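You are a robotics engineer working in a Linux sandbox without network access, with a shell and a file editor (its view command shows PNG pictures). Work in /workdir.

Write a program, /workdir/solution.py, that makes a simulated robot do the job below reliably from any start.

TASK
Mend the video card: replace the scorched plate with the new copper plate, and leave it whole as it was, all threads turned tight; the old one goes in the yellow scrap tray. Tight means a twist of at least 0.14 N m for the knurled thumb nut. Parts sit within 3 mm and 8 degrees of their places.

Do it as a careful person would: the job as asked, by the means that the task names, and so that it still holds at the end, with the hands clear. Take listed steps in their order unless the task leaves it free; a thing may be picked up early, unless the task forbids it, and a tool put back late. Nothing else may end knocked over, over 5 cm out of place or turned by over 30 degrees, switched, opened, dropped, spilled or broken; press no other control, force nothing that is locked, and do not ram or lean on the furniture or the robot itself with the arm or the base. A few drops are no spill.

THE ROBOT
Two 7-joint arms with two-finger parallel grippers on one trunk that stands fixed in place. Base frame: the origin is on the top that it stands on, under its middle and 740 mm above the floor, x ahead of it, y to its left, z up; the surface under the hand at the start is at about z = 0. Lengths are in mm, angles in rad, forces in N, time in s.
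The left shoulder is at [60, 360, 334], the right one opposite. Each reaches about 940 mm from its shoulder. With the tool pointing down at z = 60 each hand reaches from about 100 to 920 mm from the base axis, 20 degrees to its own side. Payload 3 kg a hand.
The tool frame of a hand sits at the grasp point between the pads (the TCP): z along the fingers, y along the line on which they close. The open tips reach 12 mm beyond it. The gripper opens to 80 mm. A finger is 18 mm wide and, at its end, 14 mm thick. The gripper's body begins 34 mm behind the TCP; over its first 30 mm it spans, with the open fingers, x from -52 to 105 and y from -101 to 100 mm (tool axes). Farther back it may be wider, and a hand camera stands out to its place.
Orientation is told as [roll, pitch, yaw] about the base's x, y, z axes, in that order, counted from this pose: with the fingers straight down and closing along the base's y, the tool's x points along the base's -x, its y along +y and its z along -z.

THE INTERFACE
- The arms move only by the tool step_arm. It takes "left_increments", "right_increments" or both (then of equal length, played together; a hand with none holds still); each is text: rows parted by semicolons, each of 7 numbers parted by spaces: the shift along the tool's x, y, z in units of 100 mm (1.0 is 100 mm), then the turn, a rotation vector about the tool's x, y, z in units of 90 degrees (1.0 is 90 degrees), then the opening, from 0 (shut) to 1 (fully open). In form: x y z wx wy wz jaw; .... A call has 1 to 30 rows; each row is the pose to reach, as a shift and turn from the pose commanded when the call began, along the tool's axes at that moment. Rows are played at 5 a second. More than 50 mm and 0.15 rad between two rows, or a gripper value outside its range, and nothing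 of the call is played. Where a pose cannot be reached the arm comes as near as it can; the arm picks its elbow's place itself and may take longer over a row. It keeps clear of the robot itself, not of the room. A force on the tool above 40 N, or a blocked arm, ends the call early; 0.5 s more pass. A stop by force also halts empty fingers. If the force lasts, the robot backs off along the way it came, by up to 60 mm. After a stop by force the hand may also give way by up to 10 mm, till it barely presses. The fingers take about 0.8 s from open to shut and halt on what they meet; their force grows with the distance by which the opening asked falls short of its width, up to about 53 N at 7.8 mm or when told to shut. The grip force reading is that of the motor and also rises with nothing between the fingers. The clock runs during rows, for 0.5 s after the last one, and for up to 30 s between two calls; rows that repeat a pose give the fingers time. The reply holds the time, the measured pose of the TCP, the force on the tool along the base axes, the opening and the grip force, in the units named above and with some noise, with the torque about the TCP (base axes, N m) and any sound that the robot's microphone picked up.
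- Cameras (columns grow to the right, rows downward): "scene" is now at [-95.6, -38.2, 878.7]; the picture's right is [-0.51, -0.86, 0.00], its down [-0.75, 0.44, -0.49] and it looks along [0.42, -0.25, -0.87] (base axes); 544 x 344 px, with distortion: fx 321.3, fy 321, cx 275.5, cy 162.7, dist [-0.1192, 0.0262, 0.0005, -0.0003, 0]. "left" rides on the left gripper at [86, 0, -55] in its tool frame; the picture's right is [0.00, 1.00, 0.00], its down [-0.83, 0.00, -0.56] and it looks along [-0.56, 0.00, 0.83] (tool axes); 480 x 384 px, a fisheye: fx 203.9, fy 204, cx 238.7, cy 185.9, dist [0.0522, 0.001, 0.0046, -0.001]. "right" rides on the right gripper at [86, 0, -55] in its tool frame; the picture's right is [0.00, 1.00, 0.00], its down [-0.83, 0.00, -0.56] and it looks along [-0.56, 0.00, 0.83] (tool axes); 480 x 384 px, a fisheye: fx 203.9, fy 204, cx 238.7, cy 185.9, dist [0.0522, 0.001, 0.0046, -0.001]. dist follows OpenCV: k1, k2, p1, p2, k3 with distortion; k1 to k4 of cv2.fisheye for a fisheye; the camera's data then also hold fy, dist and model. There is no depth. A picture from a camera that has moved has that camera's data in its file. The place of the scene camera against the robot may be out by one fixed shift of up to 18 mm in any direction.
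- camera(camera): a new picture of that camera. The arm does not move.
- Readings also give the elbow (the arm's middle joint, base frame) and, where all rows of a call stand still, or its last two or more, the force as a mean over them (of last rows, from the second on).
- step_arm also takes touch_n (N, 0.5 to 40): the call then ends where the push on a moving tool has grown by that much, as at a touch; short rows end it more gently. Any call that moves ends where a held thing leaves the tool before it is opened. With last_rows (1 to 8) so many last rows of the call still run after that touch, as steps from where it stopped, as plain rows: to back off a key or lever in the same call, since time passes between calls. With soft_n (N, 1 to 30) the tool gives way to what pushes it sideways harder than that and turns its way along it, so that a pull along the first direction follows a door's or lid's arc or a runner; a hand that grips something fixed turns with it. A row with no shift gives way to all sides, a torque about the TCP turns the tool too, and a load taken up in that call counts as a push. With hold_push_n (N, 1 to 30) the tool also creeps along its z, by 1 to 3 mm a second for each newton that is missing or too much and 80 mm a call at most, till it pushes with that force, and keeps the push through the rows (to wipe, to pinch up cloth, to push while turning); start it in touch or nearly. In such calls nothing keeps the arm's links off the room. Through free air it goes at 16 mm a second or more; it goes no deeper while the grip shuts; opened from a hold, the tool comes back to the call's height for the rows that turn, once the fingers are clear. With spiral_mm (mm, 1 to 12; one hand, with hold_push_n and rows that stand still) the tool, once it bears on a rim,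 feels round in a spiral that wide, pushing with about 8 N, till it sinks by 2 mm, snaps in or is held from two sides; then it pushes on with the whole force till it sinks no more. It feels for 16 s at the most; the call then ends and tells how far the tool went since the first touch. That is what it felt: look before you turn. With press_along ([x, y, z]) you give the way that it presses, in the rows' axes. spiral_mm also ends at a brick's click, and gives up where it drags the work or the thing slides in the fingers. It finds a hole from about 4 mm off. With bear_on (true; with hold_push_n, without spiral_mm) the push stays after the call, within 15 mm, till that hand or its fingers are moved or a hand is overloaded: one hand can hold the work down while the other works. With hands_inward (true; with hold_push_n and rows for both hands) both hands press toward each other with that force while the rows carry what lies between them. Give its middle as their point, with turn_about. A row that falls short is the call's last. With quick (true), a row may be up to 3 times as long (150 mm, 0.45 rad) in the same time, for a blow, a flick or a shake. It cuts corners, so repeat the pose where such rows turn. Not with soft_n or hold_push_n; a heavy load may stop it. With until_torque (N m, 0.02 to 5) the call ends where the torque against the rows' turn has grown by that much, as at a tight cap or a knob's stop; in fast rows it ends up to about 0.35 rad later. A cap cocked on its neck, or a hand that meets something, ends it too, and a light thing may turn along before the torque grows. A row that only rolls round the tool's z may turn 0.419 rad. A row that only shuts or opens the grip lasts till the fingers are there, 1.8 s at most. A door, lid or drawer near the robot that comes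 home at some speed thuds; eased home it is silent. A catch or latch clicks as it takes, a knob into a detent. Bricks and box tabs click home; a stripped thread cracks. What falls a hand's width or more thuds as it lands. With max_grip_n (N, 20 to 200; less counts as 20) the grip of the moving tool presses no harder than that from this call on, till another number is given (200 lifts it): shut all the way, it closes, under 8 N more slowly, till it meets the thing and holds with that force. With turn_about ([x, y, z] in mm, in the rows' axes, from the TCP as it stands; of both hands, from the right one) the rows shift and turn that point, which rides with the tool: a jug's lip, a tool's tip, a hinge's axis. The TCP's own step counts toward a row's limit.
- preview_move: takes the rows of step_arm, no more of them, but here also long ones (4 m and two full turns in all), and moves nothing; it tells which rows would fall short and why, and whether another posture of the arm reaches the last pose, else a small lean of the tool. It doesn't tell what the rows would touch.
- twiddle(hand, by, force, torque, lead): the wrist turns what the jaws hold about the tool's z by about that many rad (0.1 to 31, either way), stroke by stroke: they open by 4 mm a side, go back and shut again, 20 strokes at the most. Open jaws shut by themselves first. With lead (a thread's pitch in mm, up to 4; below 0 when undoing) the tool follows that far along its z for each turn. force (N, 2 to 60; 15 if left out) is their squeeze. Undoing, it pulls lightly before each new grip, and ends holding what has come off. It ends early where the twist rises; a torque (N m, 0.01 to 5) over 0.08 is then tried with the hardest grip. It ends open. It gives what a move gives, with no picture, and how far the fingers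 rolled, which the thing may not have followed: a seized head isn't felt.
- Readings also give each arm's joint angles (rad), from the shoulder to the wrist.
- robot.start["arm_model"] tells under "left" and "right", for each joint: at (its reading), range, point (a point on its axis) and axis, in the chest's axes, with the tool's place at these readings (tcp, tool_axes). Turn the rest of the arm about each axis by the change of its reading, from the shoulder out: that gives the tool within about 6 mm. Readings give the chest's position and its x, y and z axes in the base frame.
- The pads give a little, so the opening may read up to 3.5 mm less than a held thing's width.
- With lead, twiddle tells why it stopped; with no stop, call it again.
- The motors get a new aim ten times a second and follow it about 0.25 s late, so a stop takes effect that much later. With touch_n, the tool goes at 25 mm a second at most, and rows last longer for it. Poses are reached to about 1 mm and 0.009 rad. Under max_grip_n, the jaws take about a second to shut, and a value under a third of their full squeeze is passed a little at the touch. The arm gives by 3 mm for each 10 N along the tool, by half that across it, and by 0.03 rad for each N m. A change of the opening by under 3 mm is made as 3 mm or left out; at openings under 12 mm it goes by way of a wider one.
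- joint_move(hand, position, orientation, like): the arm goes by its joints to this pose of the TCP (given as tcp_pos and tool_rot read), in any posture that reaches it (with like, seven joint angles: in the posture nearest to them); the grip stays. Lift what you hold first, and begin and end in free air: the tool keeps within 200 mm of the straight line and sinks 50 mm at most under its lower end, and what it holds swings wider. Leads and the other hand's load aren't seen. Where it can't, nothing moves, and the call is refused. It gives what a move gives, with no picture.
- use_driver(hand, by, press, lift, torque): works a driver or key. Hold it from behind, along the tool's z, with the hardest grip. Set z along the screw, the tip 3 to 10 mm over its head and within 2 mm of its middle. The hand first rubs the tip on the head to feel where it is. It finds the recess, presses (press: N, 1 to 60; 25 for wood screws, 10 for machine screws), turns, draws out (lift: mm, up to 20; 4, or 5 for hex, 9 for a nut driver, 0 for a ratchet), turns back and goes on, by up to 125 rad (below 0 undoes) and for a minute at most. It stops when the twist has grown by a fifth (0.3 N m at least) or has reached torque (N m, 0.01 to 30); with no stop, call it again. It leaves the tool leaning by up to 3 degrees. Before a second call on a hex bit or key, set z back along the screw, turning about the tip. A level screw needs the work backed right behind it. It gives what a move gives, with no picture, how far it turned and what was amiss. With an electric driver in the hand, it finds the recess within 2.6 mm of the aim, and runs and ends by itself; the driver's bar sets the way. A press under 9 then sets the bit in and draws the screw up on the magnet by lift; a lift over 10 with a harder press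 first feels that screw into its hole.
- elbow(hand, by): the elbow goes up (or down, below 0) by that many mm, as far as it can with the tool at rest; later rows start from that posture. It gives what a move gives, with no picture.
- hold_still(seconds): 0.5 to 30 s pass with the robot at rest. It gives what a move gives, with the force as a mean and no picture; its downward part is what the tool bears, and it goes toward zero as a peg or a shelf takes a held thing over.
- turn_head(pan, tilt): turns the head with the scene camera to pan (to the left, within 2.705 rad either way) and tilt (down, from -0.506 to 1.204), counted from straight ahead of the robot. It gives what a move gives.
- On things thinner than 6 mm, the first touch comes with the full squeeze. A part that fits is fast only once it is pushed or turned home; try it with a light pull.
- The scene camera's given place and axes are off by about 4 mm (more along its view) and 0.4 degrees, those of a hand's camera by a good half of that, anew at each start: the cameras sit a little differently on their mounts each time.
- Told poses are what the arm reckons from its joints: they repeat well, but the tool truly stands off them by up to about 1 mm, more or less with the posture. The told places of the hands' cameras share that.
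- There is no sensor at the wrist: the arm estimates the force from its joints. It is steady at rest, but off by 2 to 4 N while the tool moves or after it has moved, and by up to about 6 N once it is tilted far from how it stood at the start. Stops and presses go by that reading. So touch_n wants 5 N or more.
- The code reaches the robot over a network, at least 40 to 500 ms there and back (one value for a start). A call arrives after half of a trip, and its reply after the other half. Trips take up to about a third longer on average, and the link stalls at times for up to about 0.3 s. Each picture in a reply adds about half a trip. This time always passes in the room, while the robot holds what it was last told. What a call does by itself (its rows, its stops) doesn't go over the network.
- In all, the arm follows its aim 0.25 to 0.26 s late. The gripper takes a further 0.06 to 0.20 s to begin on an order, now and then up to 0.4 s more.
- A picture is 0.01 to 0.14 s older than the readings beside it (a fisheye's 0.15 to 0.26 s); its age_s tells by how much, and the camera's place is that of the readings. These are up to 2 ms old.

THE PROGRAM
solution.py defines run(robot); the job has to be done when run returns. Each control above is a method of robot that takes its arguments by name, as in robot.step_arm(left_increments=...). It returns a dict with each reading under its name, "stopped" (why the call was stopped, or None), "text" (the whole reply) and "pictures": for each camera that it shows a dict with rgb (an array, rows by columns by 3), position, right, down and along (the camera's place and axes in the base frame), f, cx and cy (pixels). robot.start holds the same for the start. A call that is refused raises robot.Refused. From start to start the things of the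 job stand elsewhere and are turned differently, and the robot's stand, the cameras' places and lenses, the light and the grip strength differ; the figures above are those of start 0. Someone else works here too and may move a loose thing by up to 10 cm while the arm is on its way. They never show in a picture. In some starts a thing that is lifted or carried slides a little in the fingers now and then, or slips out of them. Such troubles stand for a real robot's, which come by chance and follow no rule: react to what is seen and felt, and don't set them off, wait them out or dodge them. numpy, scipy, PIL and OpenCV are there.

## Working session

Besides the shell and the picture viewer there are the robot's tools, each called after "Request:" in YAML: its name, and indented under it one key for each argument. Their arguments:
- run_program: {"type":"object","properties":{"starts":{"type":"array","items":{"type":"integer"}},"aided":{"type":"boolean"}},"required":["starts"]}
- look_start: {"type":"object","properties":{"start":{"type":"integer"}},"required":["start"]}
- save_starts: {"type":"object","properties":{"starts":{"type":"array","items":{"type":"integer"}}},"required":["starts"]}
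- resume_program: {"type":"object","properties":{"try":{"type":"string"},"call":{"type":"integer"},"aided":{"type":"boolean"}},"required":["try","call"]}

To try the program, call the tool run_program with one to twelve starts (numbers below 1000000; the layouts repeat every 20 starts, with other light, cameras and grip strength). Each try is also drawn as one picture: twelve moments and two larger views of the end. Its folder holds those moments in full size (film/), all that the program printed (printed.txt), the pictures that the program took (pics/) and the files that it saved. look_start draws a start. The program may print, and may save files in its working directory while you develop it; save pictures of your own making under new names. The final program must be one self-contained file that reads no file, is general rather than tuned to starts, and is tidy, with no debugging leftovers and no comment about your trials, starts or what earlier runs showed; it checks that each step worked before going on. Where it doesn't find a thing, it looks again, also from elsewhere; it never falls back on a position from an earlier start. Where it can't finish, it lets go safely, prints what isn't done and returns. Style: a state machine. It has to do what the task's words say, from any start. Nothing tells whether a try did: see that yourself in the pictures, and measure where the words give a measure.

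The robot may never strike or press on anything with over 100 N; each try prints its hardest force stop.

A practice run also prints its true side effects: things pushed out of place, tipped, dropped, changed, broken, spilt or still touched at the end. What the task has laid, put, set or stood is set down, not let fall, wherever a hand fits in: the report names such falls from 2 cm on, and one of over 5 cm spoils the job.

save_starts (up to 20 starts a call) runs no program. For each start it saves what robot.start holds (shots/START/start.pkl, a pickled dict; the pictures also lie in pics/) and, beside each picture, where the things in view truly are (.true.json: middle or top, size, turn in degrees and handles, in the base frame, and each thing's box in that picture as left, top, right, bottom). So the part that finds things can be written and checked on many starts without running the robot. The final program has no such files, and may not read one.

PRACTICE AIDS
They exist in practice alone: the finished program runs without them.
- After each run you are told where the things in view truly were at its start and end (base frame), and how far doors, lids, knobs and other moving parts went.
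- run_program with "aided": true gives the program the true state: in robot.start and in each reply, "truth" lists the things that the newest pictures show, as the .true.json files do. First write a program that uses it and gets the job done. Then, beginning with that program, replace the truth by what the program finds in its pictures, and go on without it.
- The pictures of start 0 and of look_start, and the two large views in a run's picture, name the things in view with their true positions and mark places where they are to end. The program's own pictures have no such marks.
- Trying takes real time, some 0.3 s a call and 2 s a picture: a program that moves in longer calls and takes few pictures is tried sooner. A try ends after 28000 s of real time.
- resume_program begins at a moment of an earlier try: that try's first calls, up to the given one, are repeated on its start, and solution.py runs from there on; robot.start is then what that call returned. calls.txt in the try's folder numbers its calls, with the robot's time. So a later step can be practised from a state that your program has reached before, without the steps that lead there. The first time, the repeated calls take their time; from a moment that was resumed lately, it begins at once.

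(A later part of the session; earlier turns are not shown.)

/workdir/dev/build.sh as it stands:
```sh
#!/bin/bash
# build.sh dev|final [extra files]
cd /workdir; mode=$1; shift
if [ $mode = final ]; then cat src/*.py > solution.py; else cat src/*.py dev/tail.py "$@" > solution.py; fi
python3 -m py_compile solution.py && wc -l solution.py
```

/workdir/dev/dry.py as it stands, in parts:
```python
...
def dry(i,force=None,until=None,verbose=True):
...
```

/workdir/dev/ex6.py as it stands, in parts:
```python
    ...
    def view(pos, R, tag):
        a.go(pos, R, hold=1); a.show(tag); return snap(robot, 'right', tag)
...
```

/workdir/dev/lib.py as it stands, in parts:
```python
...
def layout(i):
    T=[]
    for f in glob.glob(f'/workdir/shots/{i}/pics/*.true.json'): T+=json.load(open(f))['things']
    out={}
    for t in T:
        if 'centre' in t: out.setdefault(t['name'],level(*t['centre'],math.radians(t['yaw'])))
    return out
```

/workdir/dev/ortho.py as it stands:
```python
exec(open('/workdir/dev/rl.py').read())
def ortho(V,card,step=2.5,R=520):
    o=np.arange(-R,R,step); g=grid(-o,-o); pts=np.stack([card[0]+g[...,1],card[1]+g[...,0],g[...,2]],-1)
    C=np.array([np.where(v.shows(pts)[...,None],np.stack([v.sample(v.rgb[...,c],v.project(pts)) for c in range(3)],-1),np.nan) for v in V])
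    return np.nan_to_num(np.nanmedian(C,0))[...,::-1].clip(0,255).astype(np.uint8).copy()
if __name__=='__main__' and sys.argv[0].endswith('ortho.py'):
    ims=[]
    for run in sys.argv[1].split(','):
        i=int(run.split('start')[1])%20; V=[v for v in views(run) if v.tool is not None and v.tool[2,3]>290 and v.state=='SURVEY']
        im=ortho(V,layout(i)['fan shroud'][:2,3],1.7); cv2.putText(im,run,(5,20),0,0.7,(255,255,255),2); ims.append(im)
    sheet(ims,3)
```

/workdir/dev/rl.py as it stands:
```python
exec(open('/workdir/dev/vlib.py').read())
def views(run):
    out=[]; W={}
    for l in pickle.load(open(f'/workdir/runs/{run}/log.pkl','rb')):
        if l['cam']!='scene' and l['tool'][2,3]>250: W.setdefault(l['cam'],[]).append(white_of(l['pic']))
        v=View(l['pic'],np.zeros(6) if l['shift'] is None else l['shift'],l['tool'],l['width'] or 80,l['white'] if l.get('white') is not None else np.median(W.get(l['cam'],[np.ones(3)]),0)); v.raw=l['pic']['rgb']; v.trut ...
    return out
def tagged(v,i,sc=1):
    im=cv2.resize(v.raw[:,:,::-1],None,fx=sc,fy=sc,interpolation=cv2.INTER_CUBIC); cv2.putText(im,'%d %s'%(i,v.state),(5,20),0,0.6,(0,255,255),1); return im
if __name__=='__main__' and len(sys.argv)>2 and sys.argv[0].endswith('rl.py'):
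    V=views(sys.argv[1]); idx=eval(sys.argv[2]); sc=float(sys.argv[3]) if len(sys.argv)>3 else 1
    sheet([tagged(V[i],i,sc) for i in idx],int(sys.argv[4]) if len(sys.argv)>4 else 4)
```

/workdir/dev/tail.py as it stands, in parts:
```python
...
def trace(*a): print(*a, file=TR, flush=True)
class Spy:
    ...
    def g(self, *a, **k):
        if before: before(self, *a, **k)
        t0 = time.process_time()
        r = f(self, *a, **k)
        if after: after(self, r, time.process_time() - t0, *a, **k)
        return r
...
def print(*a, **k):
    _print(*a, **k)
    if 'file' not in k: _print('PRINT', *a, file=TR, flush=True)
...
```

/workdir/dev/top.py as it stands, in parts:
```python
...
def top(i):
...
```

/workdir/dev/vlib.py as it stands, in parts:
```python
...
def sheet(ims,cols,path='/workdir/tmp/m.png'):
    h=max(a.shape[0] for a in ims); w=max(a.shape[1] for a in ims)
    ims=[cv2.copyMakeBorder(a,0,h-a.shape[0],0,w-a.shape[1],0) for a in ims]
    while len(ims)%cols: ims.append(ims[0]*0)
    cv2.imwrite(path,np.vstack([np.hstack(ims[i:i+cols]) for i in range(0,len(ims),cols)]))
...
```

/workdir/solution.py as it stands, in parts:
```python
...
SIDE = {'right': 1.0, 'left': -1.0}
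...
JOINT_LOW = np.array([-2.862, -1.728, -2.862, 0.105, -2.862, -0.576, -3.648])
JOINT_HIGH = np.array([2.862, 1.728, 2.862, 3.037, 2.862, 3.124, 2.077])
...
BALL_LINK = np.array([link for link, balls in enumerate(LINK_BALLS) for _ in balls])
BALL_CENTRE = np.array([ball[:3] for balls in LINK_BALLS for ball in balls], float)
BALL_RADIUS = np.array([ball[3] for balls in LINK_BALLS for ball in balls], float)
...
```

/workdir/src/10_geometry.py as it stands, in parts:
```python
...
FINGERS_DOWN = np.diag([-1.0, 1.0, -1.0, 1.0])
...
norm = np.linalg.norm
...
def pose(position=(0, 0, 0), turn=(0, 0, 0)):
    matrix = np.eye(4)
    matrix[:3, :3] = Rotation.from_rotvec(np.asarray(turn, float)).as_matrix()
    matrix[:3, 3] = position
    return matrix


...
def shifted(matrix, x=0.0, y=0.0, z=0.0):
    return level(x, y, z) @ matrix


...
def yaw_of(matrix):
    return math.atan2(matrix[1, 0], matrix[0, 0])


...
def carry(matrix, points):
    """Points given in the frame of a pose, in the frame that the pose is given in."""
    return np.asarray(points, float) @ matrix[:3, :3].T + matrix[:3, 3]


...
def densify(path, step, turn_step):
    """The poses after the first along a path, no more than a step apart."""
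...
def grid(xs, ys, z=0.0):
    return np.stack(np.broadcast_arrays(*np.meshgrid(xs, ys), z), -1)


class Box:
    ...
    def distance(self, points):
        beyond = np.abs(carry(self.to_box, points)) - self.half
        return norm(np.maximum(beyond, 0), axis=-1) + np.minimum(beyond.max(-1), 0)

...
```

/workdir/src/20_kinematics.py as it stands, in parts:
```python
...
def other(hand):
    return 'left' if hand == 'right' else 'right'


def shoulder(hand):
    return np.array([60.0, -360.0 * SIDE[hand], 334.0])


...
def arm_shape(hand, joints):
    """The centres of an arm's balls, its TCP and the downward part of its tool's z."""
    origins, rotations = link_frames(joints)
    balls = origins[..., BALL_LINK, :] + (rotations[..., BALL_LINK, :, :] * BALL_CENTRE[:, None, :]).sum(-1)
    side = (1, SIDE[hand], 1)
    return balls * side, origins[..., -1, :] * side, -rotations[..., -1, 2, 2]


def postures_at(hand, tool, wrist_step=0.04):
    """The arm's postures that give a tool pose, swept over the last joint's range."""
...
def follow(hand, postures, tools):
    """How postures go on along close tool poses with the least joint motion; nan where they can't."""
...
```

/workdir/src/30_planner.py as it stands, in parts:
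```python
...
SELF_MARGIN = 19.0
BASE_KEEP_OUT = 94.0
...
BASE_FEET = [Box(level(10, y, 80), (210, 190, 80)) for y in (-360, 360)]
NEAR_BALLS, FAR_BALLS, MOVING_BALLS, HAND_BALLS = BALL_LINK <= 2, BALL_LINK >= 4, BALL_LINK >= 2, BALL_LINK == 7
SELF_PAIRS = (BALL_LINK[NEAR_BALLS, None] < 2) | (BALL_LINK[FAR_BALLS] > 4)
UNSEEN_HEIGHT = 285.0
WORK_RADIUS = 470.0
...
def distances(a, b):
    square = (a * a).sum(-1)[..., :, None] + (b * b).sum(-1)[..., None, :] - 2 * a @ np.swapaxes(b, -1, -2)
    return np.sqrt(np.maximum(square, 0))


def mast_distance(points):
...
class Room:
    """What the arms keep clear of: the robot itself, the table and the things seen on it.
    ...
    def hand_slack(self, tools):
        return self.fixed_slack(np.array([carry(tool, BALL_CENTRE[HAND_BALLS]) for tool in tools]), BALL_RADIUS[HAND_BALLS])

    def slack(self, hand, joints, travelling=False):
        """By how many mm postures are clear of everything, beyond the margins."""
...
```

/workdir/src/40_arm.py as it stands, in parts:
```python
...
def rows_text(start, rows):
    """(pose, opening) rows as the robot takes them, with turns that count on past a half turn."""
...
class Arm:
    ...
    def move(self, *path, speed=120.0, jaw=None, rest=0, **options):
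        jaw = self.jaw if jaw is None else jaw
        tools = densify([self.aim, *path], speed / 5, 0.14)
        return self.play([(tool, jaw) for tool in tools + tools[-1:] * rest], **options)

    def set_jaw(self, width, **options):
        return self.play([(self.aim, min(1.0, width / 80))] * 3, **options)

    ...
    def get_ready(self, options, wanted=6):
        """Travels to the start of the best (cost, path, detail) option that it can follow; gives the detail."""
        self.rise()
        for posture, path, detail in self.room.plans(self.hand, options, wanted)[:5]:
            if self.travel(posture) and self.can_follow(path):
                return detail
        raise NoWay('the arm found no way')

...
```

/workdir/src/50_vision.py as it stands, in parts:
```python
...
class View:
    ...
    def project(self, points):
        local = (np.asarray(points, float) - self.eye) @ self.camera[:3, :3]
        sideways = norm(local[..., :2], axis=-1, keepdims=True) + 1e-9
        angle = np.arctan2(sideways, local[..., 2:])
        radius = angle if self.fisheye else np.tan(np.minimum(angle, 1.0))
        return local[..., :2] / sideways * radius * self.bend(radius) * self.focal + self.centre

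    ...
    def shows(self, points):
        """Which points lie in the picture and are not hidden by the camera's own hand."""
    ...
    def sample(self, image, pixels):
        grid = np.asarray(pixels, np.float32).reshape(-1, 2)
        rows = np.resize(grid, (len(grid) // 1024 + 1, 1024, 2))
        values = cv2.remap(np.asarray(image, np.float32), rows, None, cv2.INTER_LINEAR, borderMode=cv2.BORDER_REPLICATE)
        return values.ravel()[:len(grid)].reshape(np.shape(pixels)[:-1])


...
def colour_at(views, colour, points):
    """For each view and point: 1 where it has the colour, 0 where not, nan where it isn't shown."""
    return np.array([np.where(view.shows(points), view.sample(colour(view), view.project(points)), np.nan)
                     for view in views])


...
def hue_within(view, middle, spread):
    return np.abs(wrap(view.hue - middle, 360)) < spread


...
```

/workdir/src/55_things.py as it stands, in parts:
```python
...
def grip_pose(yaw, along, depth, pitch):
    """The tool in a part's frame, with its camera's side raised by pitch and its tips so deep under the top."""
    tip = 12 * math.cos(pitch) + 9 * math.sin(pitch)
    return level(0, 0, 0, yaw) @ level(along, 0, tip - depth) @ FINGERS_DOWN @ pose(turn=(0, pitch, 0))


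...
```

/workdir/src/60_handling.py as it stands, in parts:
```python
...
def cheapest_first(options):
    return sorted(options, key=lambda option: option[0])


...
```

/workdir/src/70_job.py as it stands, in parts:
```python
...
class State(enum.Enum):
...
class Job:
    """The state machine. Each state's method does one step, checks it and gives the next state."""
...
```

View /workdir/tmp/m.png

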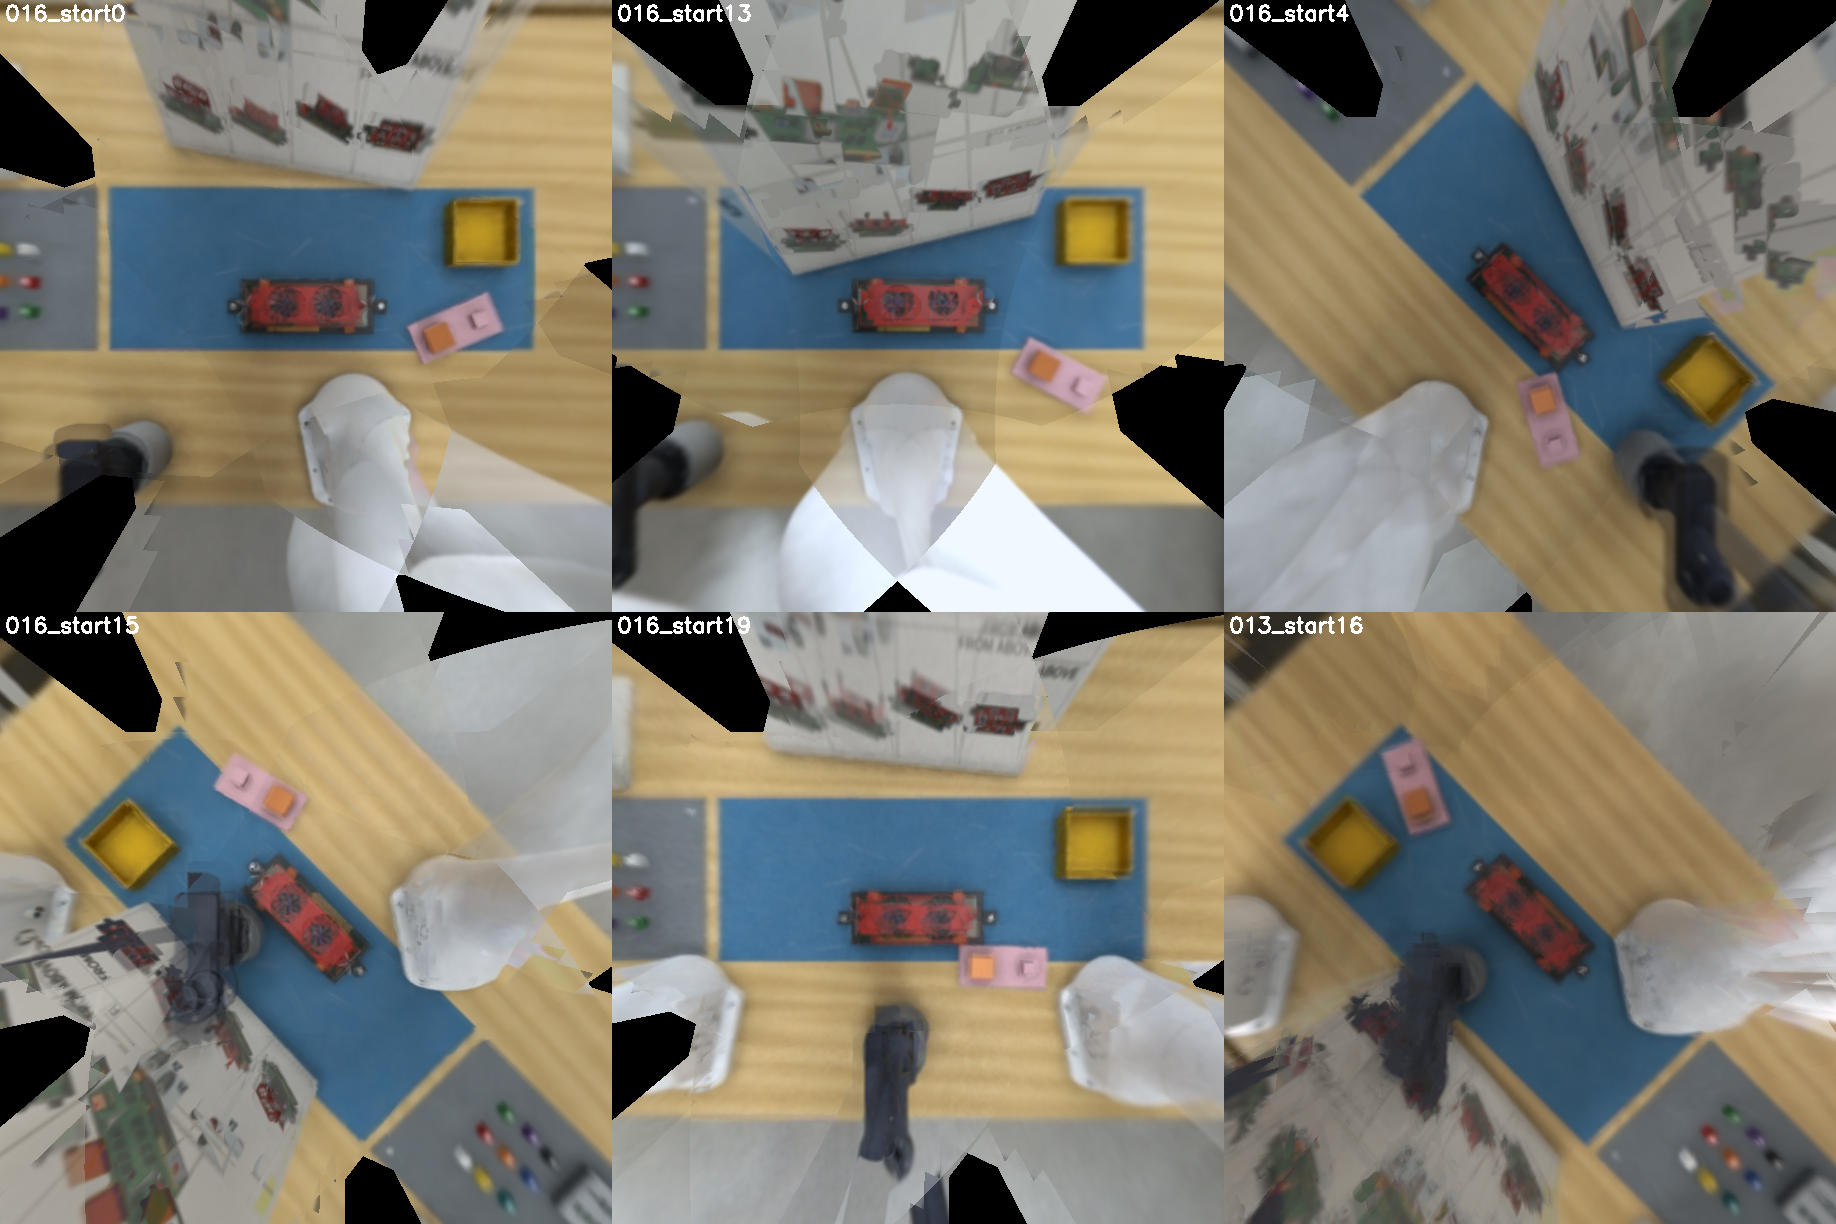

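```bash
cd /workdir && cat > dev/t17.py <<'EOF'
exec(open('/workdir/dev/ortho.py').read())
for i in range(20):
    L=layout(i); print(i,{k.split()[0]+k.split()[-1]:round(v[2,3],1) for k,v in L.items()})
def wood(view): return hue_within(view, 39, 9) & (view.saturation > 0.3) & (view.saturation < 0.62) & (view.value > 0.6)
ims=[]
for run in '016_start0,016_start13,016_start4,016_start15,016_start19,013_start16,013_start11,013_start17,016_start5'.split(','):
    i=int(run.split('start')[1])%20; V=[v for v in views(run) if v.tool is not None and v.tool[2,3]>290 and v.state=='SURVEY']
    c=layout(i)['fan shroud'][:2,3]; o=np.arange(-420,420,2.0); g=grid(-o,-o); pts=np.stack([c[0]+g[...,1],c[1]+g[...,0],g[...,2]],-1)
    w=np.nan_to_num(colour_at(V,wood,pts)).max(0); b=np.nan_to_num(colour_at(V,blue,pts)).max(0)
    ims.append((np.stack([b,w*0.7,w],-1)*255).astype(np.uint8))
    m=w>0.9; H=np.array([np.where(v.shows(pts),[v.sample(x,v.project(pts)) for x in (v.hue,v.saturation,v.value)],np.nan) for v in V])
    print(run,[np.nanpercentile(H[:,k][:,m],[10,50,90]) for k in range(3)])
sheet(ims,3)
EOF
python3 -W ignore dev/t17.py | cut -c1-250
```

```text
0 {'copperplate': np.float64(16.0), 'widesink': np.float64(30.0), 'cardfan': np.float64(42.0), 'fanshroud': np.float64(37.0), 'knurlednut': np.float64(64.0), 'videoleaflet': np.float64(133.0), 'yellowtray': np.float64(12.0), 'plateholder': np.float64
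1 {'copperplate': np.float64(16.0), 'widesink': np.float64(30.0), 'cardfan': np.float64(42.0), 'fanshroud': np.float64(37.0), 'knurlednut': np.float64(64.0), 'videoleaflet': np.float64(133.0), 'yellowtray': np.float64(12.0), 'plateholder': np.float64
2 {'copperplate': np.float64(16.0), 'widesink': np.float64(30.0), 'cardfan': np.float64(42.0), 'fanshroud': np.float64(37.0), 'knurlednut': np.float64(64.0), 'yellowtray': np.float64(12.0), 'videoleaflet': np.float64(133.0), 'plateholder': np.float64
3 {'copperplate': np.float64(16.0), 'widesink': np.float64(30.0), 'cardfan': np.float64(42.0), 'fanshroud': np.float64(37.0), 'knurlednut': np.float64(64.0), 'yellowtray': np.float64(12.0), 'videoleaflet': np.float64(133.0), 'plateholder': np.float64
4 {'copperplate': np.float64(16.0), 'widesink': np.float64(30.0), 'cardfan': np.float64(42.0), 'fanshroud': np.float64(37.0), 'knurlednut': np.float64(64.0), 'videoleaflet': np.float64(133.0), 'greenkeycap': np.float64(6.0), 'redkeycap': np.float64(6
5 {'copperplate': np.float64(16.0), 'widesink': np.float64(30.0), 'cardfan': np.float64(42.0), 'fanshroud': np.float64(37.0), 'knurlednut': np.float64(64.0), 'videoleaflet': np.float64(133.0), 'yellowtray': np.float64(12.0)}
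6 {'copperplate': np.float64(16.0), 'widesink': np.float64(30.0), 'cardfan': np.float64(42.0), 'fanshroud': np.float64(37.0), 'knurlednut': np.float64(64.0), 'videoleaflet': np.float64(133.0), 'greenkeycap': np.float64(6.0), 'redkeycap': np.float64(6
7 {'copperplate': np.float64(16.0), 'widesink': np.float64(30.0), 'cardfan': np.float64(42.0), 'fanshroud': np.float64(37.0), 'knurlednut': np.float64(64.0), 'videoleaflet': np.float64(133.0), 'yellowtray': np.float64(12.0), 'screenleaflet': np.float
8 {'copperplate': np.float64(16.0), 'widesink': np.float64(30.0), 'cardfan': np.float64(42.0), 'fanshroud': np.float64(37.0), 'knurlednut': np.float64(64.0), 'videoleaflet': np.float64(133.0), 'screenleaflet': np.float64(133.0), 'yellowtray': np.floa
9 {'copperplate': np.float64(16.0), 'widesink': np.float64(30.0), 'cardfan': np.float64(42.0), 'fanshroud': np.float64(37.0), 'knurlednut': np.float64(64.0), 'videoleaflet': np.float64(133.0), 'greenkeycap': np.float64(6.0), 'redkeycap': np.float64(6
10 {'copperplate': np.float64(16.0), 'widesink': np.float64(30.0), 'cardfan': np.float64(42.0), 'fanshroud': np.float64(37.0), 'knurlednut': np.float64(64.0), 'videoleaflet': np.float64(133.0), 'yellowtray': np.float64(12.0), 'plateholder': np.float6
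11 {'copperplate': np.float64(16.0), 'widesink': np.float64(30.0), 'cardfan': np.float64(42.0), 'fanshroud': np.float64(37.0), 'knurlednut': np.float64(64.0), 'videoleaflet': np.float64(133.0), 'yellowtray': np.float64(12.0), 'whitekeycap': np.float6
12 {'copperplate': np.float64(16.0), 'widesink': np.float64(30.0), 'cardfan': np.float64(42.0), 'fanshroud': np.float64(37.0), 'knurlednut': np.float64(64.0), 'videoleaflet': np.float64(133.0), 'yellowtray': np.float64(12.0)}
13 {'copperplate': np.float64(16.0), 'widesink': np.float64(30.0), 'cardfan': np.float64(42.0), 'fanshroud': np.float64(37.0), 'knurlednut': np.float64(64.0), 'videoleaflet': np.float64(133.0), 'whitekeycap': np.float64(6.0), 'yellowkeycap': np.float
14 {'copperplate': np.float64(16.0), 'widesink': np.float64(30.0), 'cardfan': np.float64(42.0), 'fanshroud': np.float64(37.0), 'knurlednut': np.float64(64.0), 'plateholder': np.float64(7.0), 'videoleaflet': np.float64(133.0), 'yellowtray': np.float64
15 {'copperplate': np.float64(16.0), 'widesink': np.float64(30.0), 'cardfan': np.float64(42.0), 'fanshroud': np.float64(37.0), 'knurlednut': np.float64(64.0)}
16 {'copperplate': np.float64(16.0), 'widesink': np.float64(30.0), 'cardfan': np.float64(42.0), 'fanshroud': np.float64(37.0), 'knurlednut': np.float64(64.0), 'plateholder': np.float64(7.0)}
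17 {'copperplate': np.float64(16.0), 'widesink': np.float64(30.0), 'cardfan': np.float64(42.0), 'fanshroud': np.float64(37.0), 'knurlednut': np.float64(64.0), 'videoleaflet': np.float64(133.0), 'yellowtray': np.float64(12.0), 'keypadleaflet': np.floa
18 {'copperplate': np.float64(16.0), 'widesink': np.float64(30.0), 'cardfan': np.float64(42.0), 'fanshroud': np.float64(37.0), 'knurlednut': np.float64(64.0), 'videoleaflet': np.float64(133.0), 'yellowtray': np.float64(12.0)}
19 {'copperplate': np.float64(16.0), 'widesink': np.float64(30.0), 'cardfan': np.float64(42.0), 'fanshroud': np.float64(37.0), 'knurlednut': np.float64(64.0), 'videoleaflet': np.float64(133.0), 'screenleaflet': np.float64(133.0), 'yellowtray': np.flo
016_start0 [array([37.65, 39.46, 40.92]), array([0.33, 0.41, 0.44]), array([0.94, 1.19, 1.44])]
016_start13 [array([38.88, 41.02, 42.13]), array([0.34, 0.39, 0.43]), array([0.95, 1.16, 1.4 ])]
016_start4 [array([37.13, 39.11, 40.17]), array([0.35, 0.4 , 0.44]), array([0.91, 1.08, 1.24])]
016_start15 [array([39.11, 40.01, 41.12]), array([0.33, 0.4 , 0.43]), array([1.05, 1.2 , 1.31])]
016_start19 [array([38.78, 40.07, 41.49]), array([0.33, 0.38, 0.41]), array([1.  , 1.18, 1.3 ])]
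013_start16 [array([35.56, 36.68, 42.48]), array([0.12, 0.43, 0.46]), array([0.89, 1.11, 1.27])]
013_start11 [array([36.4 , 38.09, 40.93]), array([0.22, 0.42, 0.46]), array([0.95, 1.15, 1.34])]
013_start17 [array([36.36, 38.44, 40.08]), array([0.32, 0.42, 0.45]), array([0.91, 1.16, 1.27])]
016_start5 [array([36.9 , 39.2 , 40.85]), array([0.33, 0.4 , 0.44]), array([0.92, 1.08, 1.29])]
```

View /workdir/tmp/m.png

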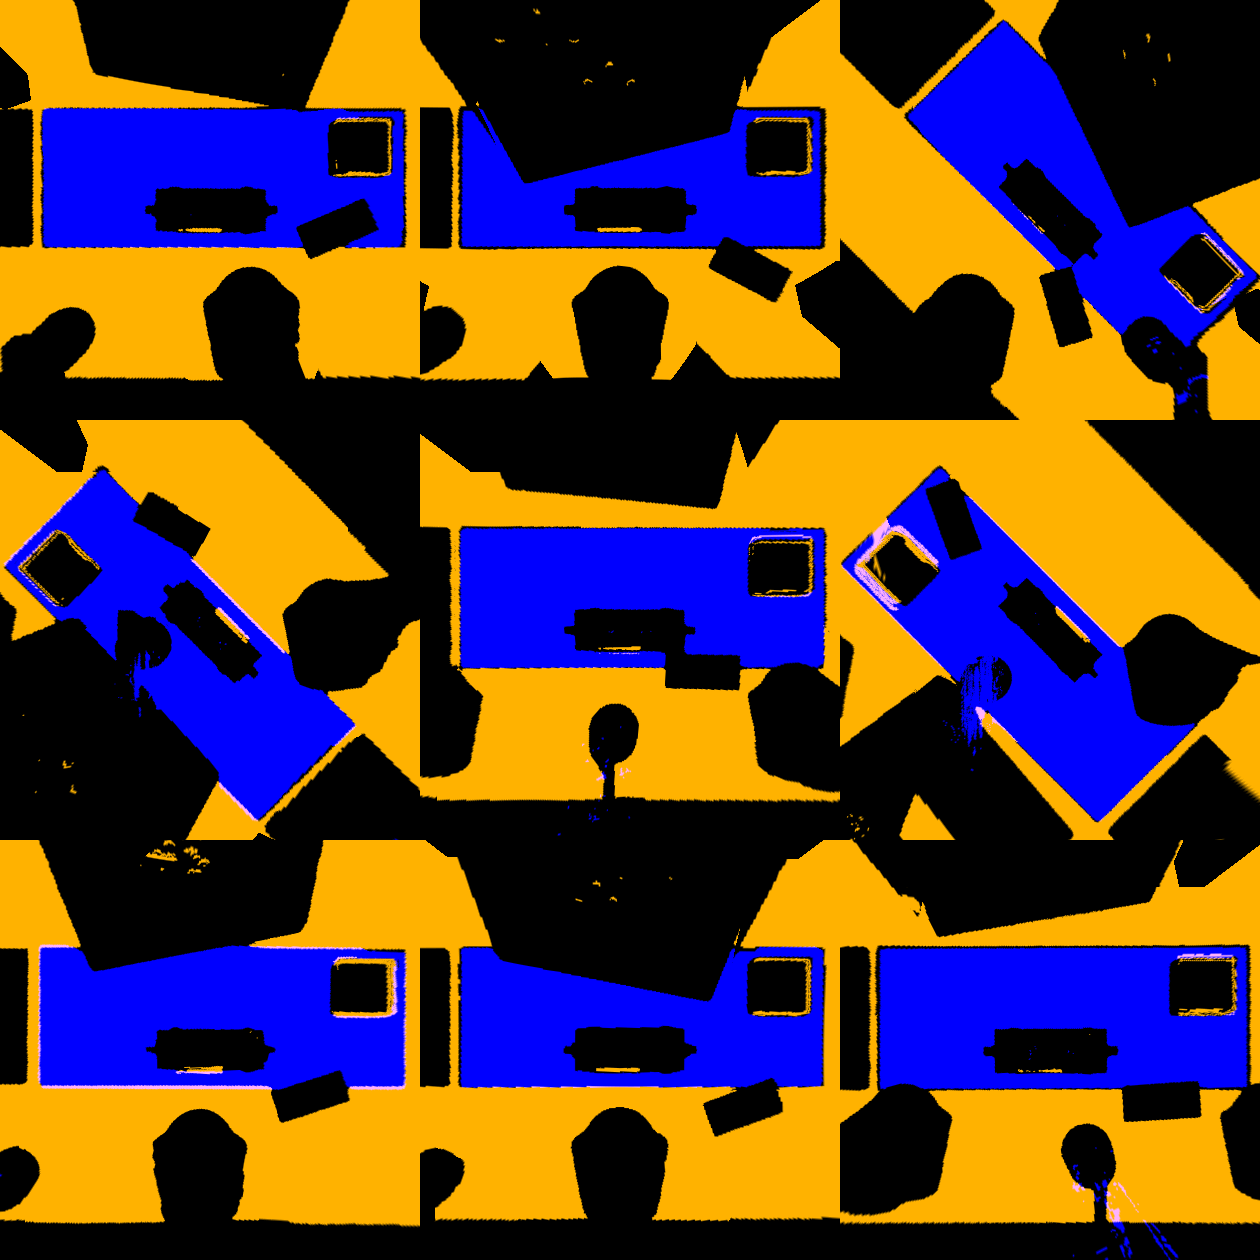

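```bash
cd /workdir && cat > dev/why.py <<'EOF'
exec(open("/workdir/dev/top.py").read())
def fixed_terms(R,balls,radius):
    u=balls[...,2]-radius; T={}
    T['unseen']=np.maximum(u-UNSEEN_HEIGHT,WORK_RADIUS-norm(balls[...,:2]-R.work,axis=-1)-radius); T['table']=4*(u-12); T['mast']=mast_distance(balls)-radius-10
    for side in SIDE: T['col'+side[0]]=np.maximum(norm(balls[...,:2]-shoulder(side)[:2],axis=-1)-BASE_KEEP_OUT,balls[...,2]-190)-radius
    for k,f in enumerate(BASE_FEET): T['foot%d'%k]=f.distance(balls)-radius-20
    for k,f in enumerate(R.tall): T['leaf%d'%k]=f.distance(balls)-radius-8
    for k,f in R.low.items(): T[k]=5*(f.distance(balls)-radius)
    return T
def worst(R,hand,q):
    if np.isnan(q).any(): return 'nan'
    balls,tcp,down=arm_shape(hand,q)
    own=distances(balls[NEAR_BALLS],balls[FAR_BALLS])-BALL_RADIUS[NEAR_BALLS,None]-BALL_RADIUS[FAR_BALLS]
    T={'q%d'%(k+1):v for k,v in enumerate(200*np.minimum(q-JOINT_LOW,JOINT_HIGH-q)-8)}; T['own']=own[SELF_PAIRS].min()-SELF_MARGIN; T['straight']=100*(q[3]-.5)
    T['partner']=((distances(balls[MOVING_BALLS],arm_shape(other(hand),R.joints[other(hand)])[0])-BALL_RADIUS).min(-1)-BALL_RADIUS[MOVING_BALLS]-25).min()
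    for k,v in fixed_terms(R,balls[MOVING_BALLS],BALL_RADIUS[MOVING_BALLS]).items(): T[k+'/L%d'%BALL_LINK[MOVING_BALLS][v.argmin()]]=v.min()
    k=min(T,key=T.get); return '%s %.0f'%(k,T[k])
def why(R,hand,path,here=None):
    tools=path[:1]+densify(path,30,0.3); hs=R.hand_slack(tools)
    if hs.min()<=0:
        k=hs.argmin(); T=fixed_terms(R,carry(tools[k],BALL_CENTRE[HAND_BALLS]),BALL_RADIUS[HAND_BALLS]); n=min(T,key=lambda n:T[n].min())
        return 'hand %s %.0f at %d/%d %s'%(n,hs.min(),k,len(tools),tools[k][:3,3].round())
    P=postures_at(hand,tools[0]) if here is None else here[None]
    if here is None:
        P=P[np.abs(P[:,2])<2.3]
        if not len(P): return 'no posture'
        s=R.slack(hand,P,True)
        if s.max()<=0: return 'start '+worst(R,hand,P[s.argmax()])+' (%.0f)'%s.max()
        P=P[s>0]
    C=follow(hand,P,tools); S=R.slack(hand,C); b=S.min(-1).argmax(); k=S[b].argmin()
    if S[b].min()<-900: b=(S>0).cumprod(1).sum(1).argmax(); k=(S[b]>0).argmin()
    return '%s %s at %d/%d %s %s (of %d)'%('OK' if S[b].min()>0 else 'path',worst(R,hand,C[b,k]),k,len(tools),tools[k][:3,3].round(),C[b,k],len(P))
LAST=[]
_plans=Room.plans
def plans(s,hand,options,wanted,from_here=False):
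    seen=[]
    def it():
        for o in options: seen.append(o); yield o
    r=_plans(s,hand,it(),wanted,from_here)
    LAST[:]=[copy.copy(s),dict(s.low),hand,seen,s.joints[hand].copy() if from_here else None,r]; return r
Room.plans=plans
if __name__=='__main__' and sys.argv[0].endswith('why.py'):
    for a in sys.argv[1].split(','):
        job,card=dry(int(a.rstrip('lr')),{'l':'left','r':'right'}.get(a[-1]),verbose=False)
        R,low,hand,seen,here,r=LAST; R.low=low; n=int(sys.argv[2]) if len(sys.argv)>2 else 15
        print('  options',len(seen),'found',len(r),'here',here)
        out=[(c,why(R,hand,p,here)) for c,p,d in seen[:400]]
        import collections; print('  ',collections.Counter(' '.join(w.split()[:2]) for c,w in out).most_common(8))
        out=[o for o in out if not o[1].startswith('hand')] or out
        for c,w in out[::max(1,len(out)//n)]: print('   %.1f'%c,w)
EOF
OMP_NUM_THREADS=1 python3 dev/why.py 0,15,19,4,7 8; grep -A12 "UNDO_NUT 0" runs/016_start15/trace.txt | head -20 | cut -c1-200
```

```text
0 right UNDO_NUT0 TROUBLE the arm found no way 0s
0 right UNDO_NUT F+/17/2/1s
  options 72 found 0 here None
   [('hand colr', 67), ('start q6', 5)]
   13.5 start q6 -2 (-2)
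   13.5 start q6 -2 (-2)
   22.0 start q6 -2 (-2)
   22.0 start q6 -2 (-2)
   22.0 start q6 -2 (-2)
15 right UNDO_NUT0 TROUBLE the arm found no way 0s
15 right UNDO_NUT F-/24/11/8s
  options 72 found 0 here None
   [('hand mast', 71), ('path mast/L5', 1)]
   22.0 path mast/L5 -25 at 6/7 [ 86. -63.  68.] [ 0.86  0.4   0.8   2.56  2.37 -0.41 -3.41] (of 18)
19 right PARK_NUT0 TROUBLE the arm found no way 15s
19 right PARK_NUT n/12/27/1s F+/5/17/3s
  options 202 found 0 here None
   [('path mast/L2', 88), ('path mast/L3', 73), ('path q6', 17), ('path nan', 13), ('path mast/L4', 7), ('path q7', 4)]
   0.0 path nan at 13/18 [ 185. -240.   16.] [nan nan nan nan nan nan nan] (of 39)
   3.2 path mast/L3 -32 at 15/26 [285.  84.  63.] [-0.84 -0.89  2.02  2.29  1.22  0.84 -2.3 ] (of 28)
   3.4 path mast/L3 -27 at 14/24 [297.  46.  63.] [-0.82 -0.89  1.98  2.37  1.27  0.84 -1.99] (of 28)
   4.7 path mast/L3 -71 at 19/28 [222. 192.  54.] [-0.86 -0.97  2.12  2.02  1.14  0.88  1.64] (of 38)
   4.7 path mast/L3 -45 at 16/26 [292. 100.  57.] [-0.86 -0.97  2.01  2.22  1.26  0.9  -0.83] (of 28)
   4.9 path mast/L2 -19 at 19/24 [325.  90.  16.] [-1.09 -0.92  2.22  2.17  1.22  0.74 -2.88] (of 33)
   5.0 path mast/L4 -75 at 12/26 [195.  51. 106.] [-0.31 -1.34  1.66  2.5   1.51  1.33 -1.97] (of 28)
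   5.0 path mast/L3 -63 at 17/26 [256. 143.  61.] [-0.82 -0.97  2.04  2.14  1.21  0.9  -2.76] (of 39)
   5.8 path mast/L2 -22 at 19/24 [325.  90.  16.] [-1.05 -0.97  2.17  2.16  1.27  0.79 -2.9 ] (of 38)
4 left SCRAP_OLD_PLATE TROUBLE the arm found no way 3s
4 left SCRAP_OLD_PLATE F+/15/11/1s F+/2/15/3s F+/3/4/9s n/3/2/3s n/2/3/7s F+/4/17/3s
  options 335 found 0 here None
   [('hand leaf0', 192), ('hand mast', 112), ('hand leaf1', 26), ('path mast/L3', 2), ('path leaf0/L5', 2), ('path nan', 1)]
   9.4 path mast/L3 -55 at 24/29 [140. -95.  19.] [-0.75 -0.79  2.2   2.33  1.33  0.84  0.42] (of 22)
   18.4 path leaf0/L5 -23 at 26/31 [140. -95.  20.] [-0.92 -0.73  2.28  2.29  1.31  0.98  0.35] (of 71)
   18.4 path mast/L3 -40 at 26/31 [140. -95.  20.] [ 2.3   0.8  -0.95  2.29  1.37  1.06  0.33] (of 9)
   27.1 path nan at 1/35 [258. 194.  94.] [nan nan nan nan nan nan nan] (of 100)
   26.4 path leaf0/L5 -42 at 29/35 [140. -95.  37.] [-0.87 -0.78  2.15  2.28  1.35  1.18  0.32] (of 11)
7 left SET_NUT1 TROUBLE the arm found no way 9s
7 left SET_NUT n/13/23/1s n/4/25/1s n/3/1/8s F+/3/16/3s F-/11/15/3s n/6/-3/1s n/2/16/2s n/2/16/2s n/2/19/1s
  options 251 found 0 here None
   [('path nan', 202), ('hand coll', 41), ('hand foot1', 8)]
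   0.0 path nan at 4/18 [265. 280.  16.] [nan nan nan nan nan nan nan] (of 42)
   1.6 path nan at 4/18 [265. 280.  16.] [nan nan nan nan nan nan nan] (of 60)
   3.1 path nan at 4/18 [265. 280.  16.] [nan nan nan nan nan nan nan] (of 60)
   4.7 path nan at 4/18 [265. 280.  16.] [nan nan nan nan nan nan nan] (of 58)
   5.6 path nan at 4/20 [265. 280.  16.] [nan nan nan nan nan nan nan] (of 60)
   5.6 path nan at 4/20 [265. 280.  16.] [nan nan nan nan nan nan nan] (of 60)
   6.3 path nan at 4/22 [265. 280.  16.] [nan nan nan nan nan nan nan] (of 60)
   7.1 path nan at 4/20 [265. 280.  16.] [nan nan nan nan nan nan nan] (of 58)
   7.9 path nan at 4/24 [265. 280.  16.] [nan nan nan nan nan nan nan] (of 58)
== UNDO_NUT 0 right t61
  plans 0 0.2s
PRINT undo the thumb nuts: the arm found no way
== RECOVER 0 right t61
   #42 t63 r rows3  [22.9, -123.9, 119.3] [0.0, -0.002, 2.7] F [0.3, 0.9, 0.7] Mz 0.05 w 80.0  
  plans 4 0.0s [-0.8   0.78  2.06  2.96 -0.94  0.88 -1.57] slack 6.9
   #43 t65 r joint_move  [122.4, -86.0, 114.7] [-0.169, 0.047, 2.377] F [-2.0, 0.2, 1.8] Mz -0.01 w 80.0 ([-0.34, -0.428, 1.553, 2.73, -2.269, -0.415, 1.194], 'dev 0.06') 
   #44 t67 r joint_move  [196.6, 25.4, 135.7] [-0.377, 0.363, 3.095] F [-1.4, 0.0, 0.0] Mz -0.07 w 80.0 ([-0.607, -0.072, 1.714, 2.672, -1.899, 0.096, -0.162], 'dev 0.04') 
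   #45 t70 r joint_move  [318.1, 13.8, 201.1] [0.255, 0.522, -2.412] F [-1.7, 1.3, 0.9] Mz -0.06 w 80.0 ([-0.939, 0.342, 1.929, 2.642, -1.449, 0.675, -1.635], 'dev 0.02') 
   #46 t71 r joint_move  [200.7, -11.3, 177.8] [0.071, 0.281, -2.56] F [1.0, 0.4, 1.3] Mz -0.05 w 80.0 ([-0.883, 0.546, 2.007, 2.803, -1.187, 0.764, -1.604], 'dev 0.01') 
   #47 t73 r joint_move  [83.5, -63.4, 170.3] [0.0, 0.003, -2.585] F [0.9, 2.0, 0.4] Mz 0.09 w 80.0 ([-0.812, 0.77, 2.072, 2.964, -0.935, 0.866, -1.569], 'dev 0.02') 
   #49 t74 r rows3  [84.3, -62.8, 170.2] [0.0, 0.002, -2.585] F [1.2, 2.3, 1.0] Mz 0.1 w 80.0  
   #50 picture 7 nut [-36.0, -185.0, 64.0] y45.0 t0; nut [86.0, -63.0, 64.0] y45.0 t0
--
== UNDO_NUT 0 right t89
  plans 0 0.1s
PRINT undo the thumb nuts: the arm found no way
== RECOVER 0 right t89
   #60 t91 r rows3  [84.6, -62.6, 170.4] [-0.004, 0.0, 2.351] F [0.4, 1.9, 1.8] Mz 0.12 w 80.0  
  plans 3 0.0s [-0.79  0.79  2.04  2.96 -0.96  0.89 -0.21] slack 7.9
```

```bash
cd /workdir && cat > dev/x_guard.py <<'EOF'
def _undo(self):
    arm=self.arm
    def prev(tag,tools):
        t=self.robot.r.preview_move(**{arm.hand+'_increments':rows_text(arm.aim,[(x,arm.jaw) for x in tools])})['text']
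        trace('PREV',tag,t[:900].replace('\n',' / '))
        c=follow(arm.hand,[arm.joints],tools)[0]; trace('   model',self.room.slack(arm.hand,c).round(), 'hand',self.room.hand_slack(tools).round())
    for nut in self.nuts:
        out=(nut.place[:3,3]-shoulder(arm.hand))*(1,1,0); r=norm(out); opts=[]
        for yaw in np.arange(0,6.28,0.1):
            t=nut.place@grip_pose(yaw,0,20,0); d=t[:3,0]*np.sign(t[:3,0]@out)*max(0,228-r)
            opts.append((-min(30,self.room.hand_slack([t])[0]),[shifted(t,*d[:2],47),shifted(t,*d[:2]*0.6,20),t],(t,d)))
        try: t,d=arm.get_ready(cheapest_first(opts))
        except Trouble as e: trace('NOWAY',e); continue
        trace('NUT',nut.place[:3,3],'r',r,'yaw',yaw_of(t@FINGERS_DOWN),arm.joints)
        arm.set_jaw(38)
        prev('over and down 115,110..70',[shifted(t,z=47-5*i) for i in range(10)])
        arm.move(shifted(t,*d[:2]*0.6,20),t,speed=25,touch_n=8,rest=1)
        trace('AT',arm.joints)
        prev('up 73,78..',[shifted(t,z=5*i) for i in range(1,16)])
        for s in (1,-1): prev('roll %d x0.1'%s,[t@pose(turn=(0,0,0.1*s*i)) for i in range(1,31)])
        for s in (1,-1):
            arm.move(t@pose(turn=(0,0,0.35*s)),touch_n=8); trace('ROLLED',arm.joints,follow(arm.hand,[arm.joints],[t@pose(turn=(0,0,0.35*s*k)) for k in (0.5,0)])[0,-1]); arm.move(t); trace('BACK',arm.joints)
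        arm.move(shifted(t,*d[:2]*0.6,20),shifted(t,*d[:2],47),speed=50)
    return State.DONE
Job.undo_nut=_undo
Job.finish=lambda s,st:None
EOF
dev/build.sh dev dev/x_guard.py
```

```text
1687 solution.py
```

Request:
run_program:
  starts: [0,15,16,18]
  aided: true

```text
start 0: the program ran to its end; ended at 116 s after 75 calls; force stops 0; side effects: none; picture: runs/017_start0/film.png
truly, at the start (base frame, mm): copper plate middle [193.0, -496.0, 16.0], turned -67.0 degrees; wide heat sink middle [245.0, -280.0, 30.0], turned -90.0 degrees; card fan middle [245.0, -247.0, 42.0], turned -90.0 degrees; card fan middle [245.0, -313.0, 42.0], turned -90.0 degrees; fan shroud middle [245.0, -280.0, 37.0], turned -90.0 degrees; knurled thumb nut middle [245.0, -194.0, 64.0], turned -90.0 degrees; knurled thumb nut middle [245.0, -366.0, 64.0], turned -90.0 degrees; yellow scrap tray top [366.0, -568.0, 4.0], turned 90.0 degrees; video card leaflet middle [575.0, -270.0, 133.0], turned -100.0 degrees; yellow scrap tray middle [366.0, -568.0, 12.0], turned -90.0 degrees; plate holder middle [209.0, -532.0, 7.0], turned -67.0 degrees; white keycap middle [339.0, 192.0, 6.0], turned -83.0 degrees; red keycap middle [285.0, 189.0, 6.0], turned -94.0 degrees; yellow keycap middle [341.0, 241.0, 6.0], turned -84.0 degrees
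truly, at the end (base frame, mm): copper plate middle [193.0, -496.0, 16.0], turned -67.0 degrees; wide heat sink middle [245.0, -280.0, 30.0], turned -90.0 degrees; card fan middle [245.0, -247.0, 42.0], turned -90.0 degrees; card fan middle [245.0, -313.0, 42.0], turned -90.0 degrees; fan shroud middle [245.0, -280.0, 37.0], turned -90.0 degrees; knurled thumb nut middle [245.0, -194.0, 64.0], turned -90.0 degrees; knurled thumb nut middle [245.0, -366.0, 64.0], turned -90.0 degrees; yellow scrap tray top [366.0, -568.0, 4.0], turned 90.0 degrees; video card leaflet middle [575.0, -270.0, 133.0], turned -100.0 degrees; plate holder middle [209.0, -532.0, 7.0], turned -67.0 degrees; green keycap middle [235.0, 190.0, 6.0], turned -4.0 degrees; red keycap middle [285.0, 189.0, 6.0], turned -94.0 degrees; yellow scrap tray middle [366.0, -568.0, 12.0], turned -90.0 degrees; white keycap middle [339.0, 192.0, 6.0], turned -83.0 degrees
end t116 calls 67

start 15: the program ran to its end; ended at 75 s after 56 calls; force stops 0; side effects: none; picture: runs/017_start15/film.png
truly, at the start (base frame, mm): copper plate middle [219.0, -79.0, 16.0], turned 60.0 degrees; wide heat sink middle [25.0, -124.0, 30.0], turned 45.0 degrees; card fan middle [1.0, -147.0, 42.0], turned 45.0 degrees; card fan middle [48.0, -100.0, 42.0], turned 45.0 degrees; fan shroud middle [25.0, -124.0, 37.0], turned 45.0 degrees; knurled thumb nut middle [-36.0, -185.0, 64.0], turned 45.0 degrees; knurled thumb nut middle [86.0, -63.0, 64.0], turned 45.0 degrees; yellow scrap tray top [143.0, 165.0, 4.0], turned -135.0 degrees
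truly, at the end (base frame, mm): copper plate middle [219.0, -79.0, 16.0], turned 60.0 degrees; wide heat sink middle [25.0, -124.0, 30.0], turned 45.0 degrees; card fan middle [1.0, -147.0, 42.0], turned 45.0 degrees; card fan middle [48.0, -100.0, 42.0], turned 45.0 degrees; fan shroud middle [25.0, -124.0, 37.0], turned 45.0 degrees; knurled thumb nut middle [-36.0, -185.0, 64.0], turned 45.0 degrees; knurled thumb nut middle [86.0, -63.0, 64.0], turned 45.0 degrees; yellow scrap tray top [143.0, 165.0, 4.0], turned -135.0 degrees; plate holder middle [239.0, -45.0, 7.0], turned 60.0 degrees; yellow scrap tray middle [143.0, 165.0, 12.0], turned 45.0 degrees; video card leaflet middle [-168.0, 68.0, 133.0], turned 43.0 degrees
end t75 calls 52

start 16: the program ran to its end; ended at 71 s after 55 calls; force stops 0; side effects: none; picture: runs/017_start16/film.png
truly, at the start (base frame, mm): copper plate middle [278.0, 55.0, 16.0], turned 20.0 degrees; wide heat sink middle [95.0, -124.0, 30.0], turned 45.0 degrees; card fan middle [72.0, -147.0, 42.0], turned 45.0 degrees; card fan middle [119.0, -100.0, 42.0], turned 45.0 degrees; fan shroud middle [95.0, -124.0, 37.0], turned 45.0 degrees; knurled thumb nut middle [35.0, -185.0, 64.0], turned 45.0 degrees; knurled thumb nut middle [156.0, -63.0, 64.0], turned 45.0 degrees; yellow scrap tray top [214.0, 166.0, 4.0], turned -135.0 degrees; plate holder middle [314.0, 68.0, 7.0], turned 20.0 degrees
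truly, at the end (base frame, mm): copper plate middle [278.0, 55.0, 16.0], turned 20.0 degrees; wide heat sink middle [95.0, -124.0, 30.0], turned 45.0 degrees; card fan middle [72.0, -147.0, 42.0], turned 45.0 degrees; card fan middle [119.0, -100.0, 42.0], turned 45.0 degrees; fan shroud middle [95.0, -124.0, 37.0], turned 45.0 degrees; knurled thumb nut middle [35.0, -185.0, 64.0], turned 45.0 degrees; knurled thumb nut middle [156.0, -63.0, 64.0], turned 45.0 degrees; yellow scrap tray top [214.0, 166.0, 4.0], turned -135.0 degrees; plate holder middle [314.0, 68.0, 7.0], turned 20.0 degrees; yellow scrap tray middle [214.0, 166.0, 12.0], turned 45.0 degrees; video card leaflet middle [-210.0, 35.0, 133.0], turned 41.0 degrees
end t71 calls 51

start 18: the program ran to its end; ended at 204 s after 110 calls; force stops 0; side effects: none; picture: runs/017_start18/film.png
truly, at the start (base frame, mm): copper plate middle [179.0, -531.0, 16.0], turned -99.0 degrees; wide heat sink middle [245.0, -330.0, 30.0], turned -90.0 degrees; card fan middle [245.0, -297.0, 42.0], turned -90.0 degrees; card fan middle [245.0, -363.0, 42.0], turned -90.0 degrees; fan shroud middle [245.0, -330.0, 37.0], turned -90.0 degrees; knurled thumb nut middle [245.0, -244.0, 64.0], turned -90.0 degrees; knurled thumb nut middle [245.0, -416.0, 64.0], turned -90.0 degrees; yellow scrap tray top [366.0, -618.0, 4.0], turned 90.0 degrees; video card leaflet middle [457.0, -316.0, 133.0], turned -77.0 degrees; yellow scrap tray middle [366.0, -618.0, 12.0], turned -90.0 degrees
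truly, at the end (base frame, mm): copper plate middle [179.0, -531.0, 16.0], turned -99.0 degrees; wide heat sink middle [245.0, -330.0, 30.0], turned -90.0 degrees; card fan middle [245.0, -297.0, 42.0], turned -90.0 degrees; card fan middle [245.0, -363.0, 42.0], turned -90.0 degrees; fan shroud middle [245.0, -330.0, 37.0], turned -90.0 degrees; knurled thumb nut middle [245.0, -244.0, 64.0], turned -90.0 degrees; knurled thumb nut middle [245.0, -416.0, 64.0], turned -90.0 degrees; yellow scrap tray top [366.0, -618.0, 4.0], turned 90.0 degrees; video card leaflet middle [457.0, -316.0, 133.0], turned -77.0 degrees; plate holder middle [173.0, -570.0, 7.0], turned -99.0 degrees; green keycap middle [235.0, 140.0, 6.0], turned -4.0 degrees; red keycap middle [285.0, 139.0, 6.0], turned -94.0 degrees; white keycap middle [339.0, 142.0, 6.0], turned -83.0 degrees; yellow scrap tray middle [366.0, -618.0, 12.0], turned -90.0 degrees; orange keycap middle [287.0, 192.0, 6.0], turned -4.0 degrees; purple keycap middle [232.0, 195.0, 6.0], turned -90.0 degrees
find the card, the tray and the copper plate: the arm found no way
find the card, the tray and the copper plate: the arm found no way
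end t204 calls 102
```

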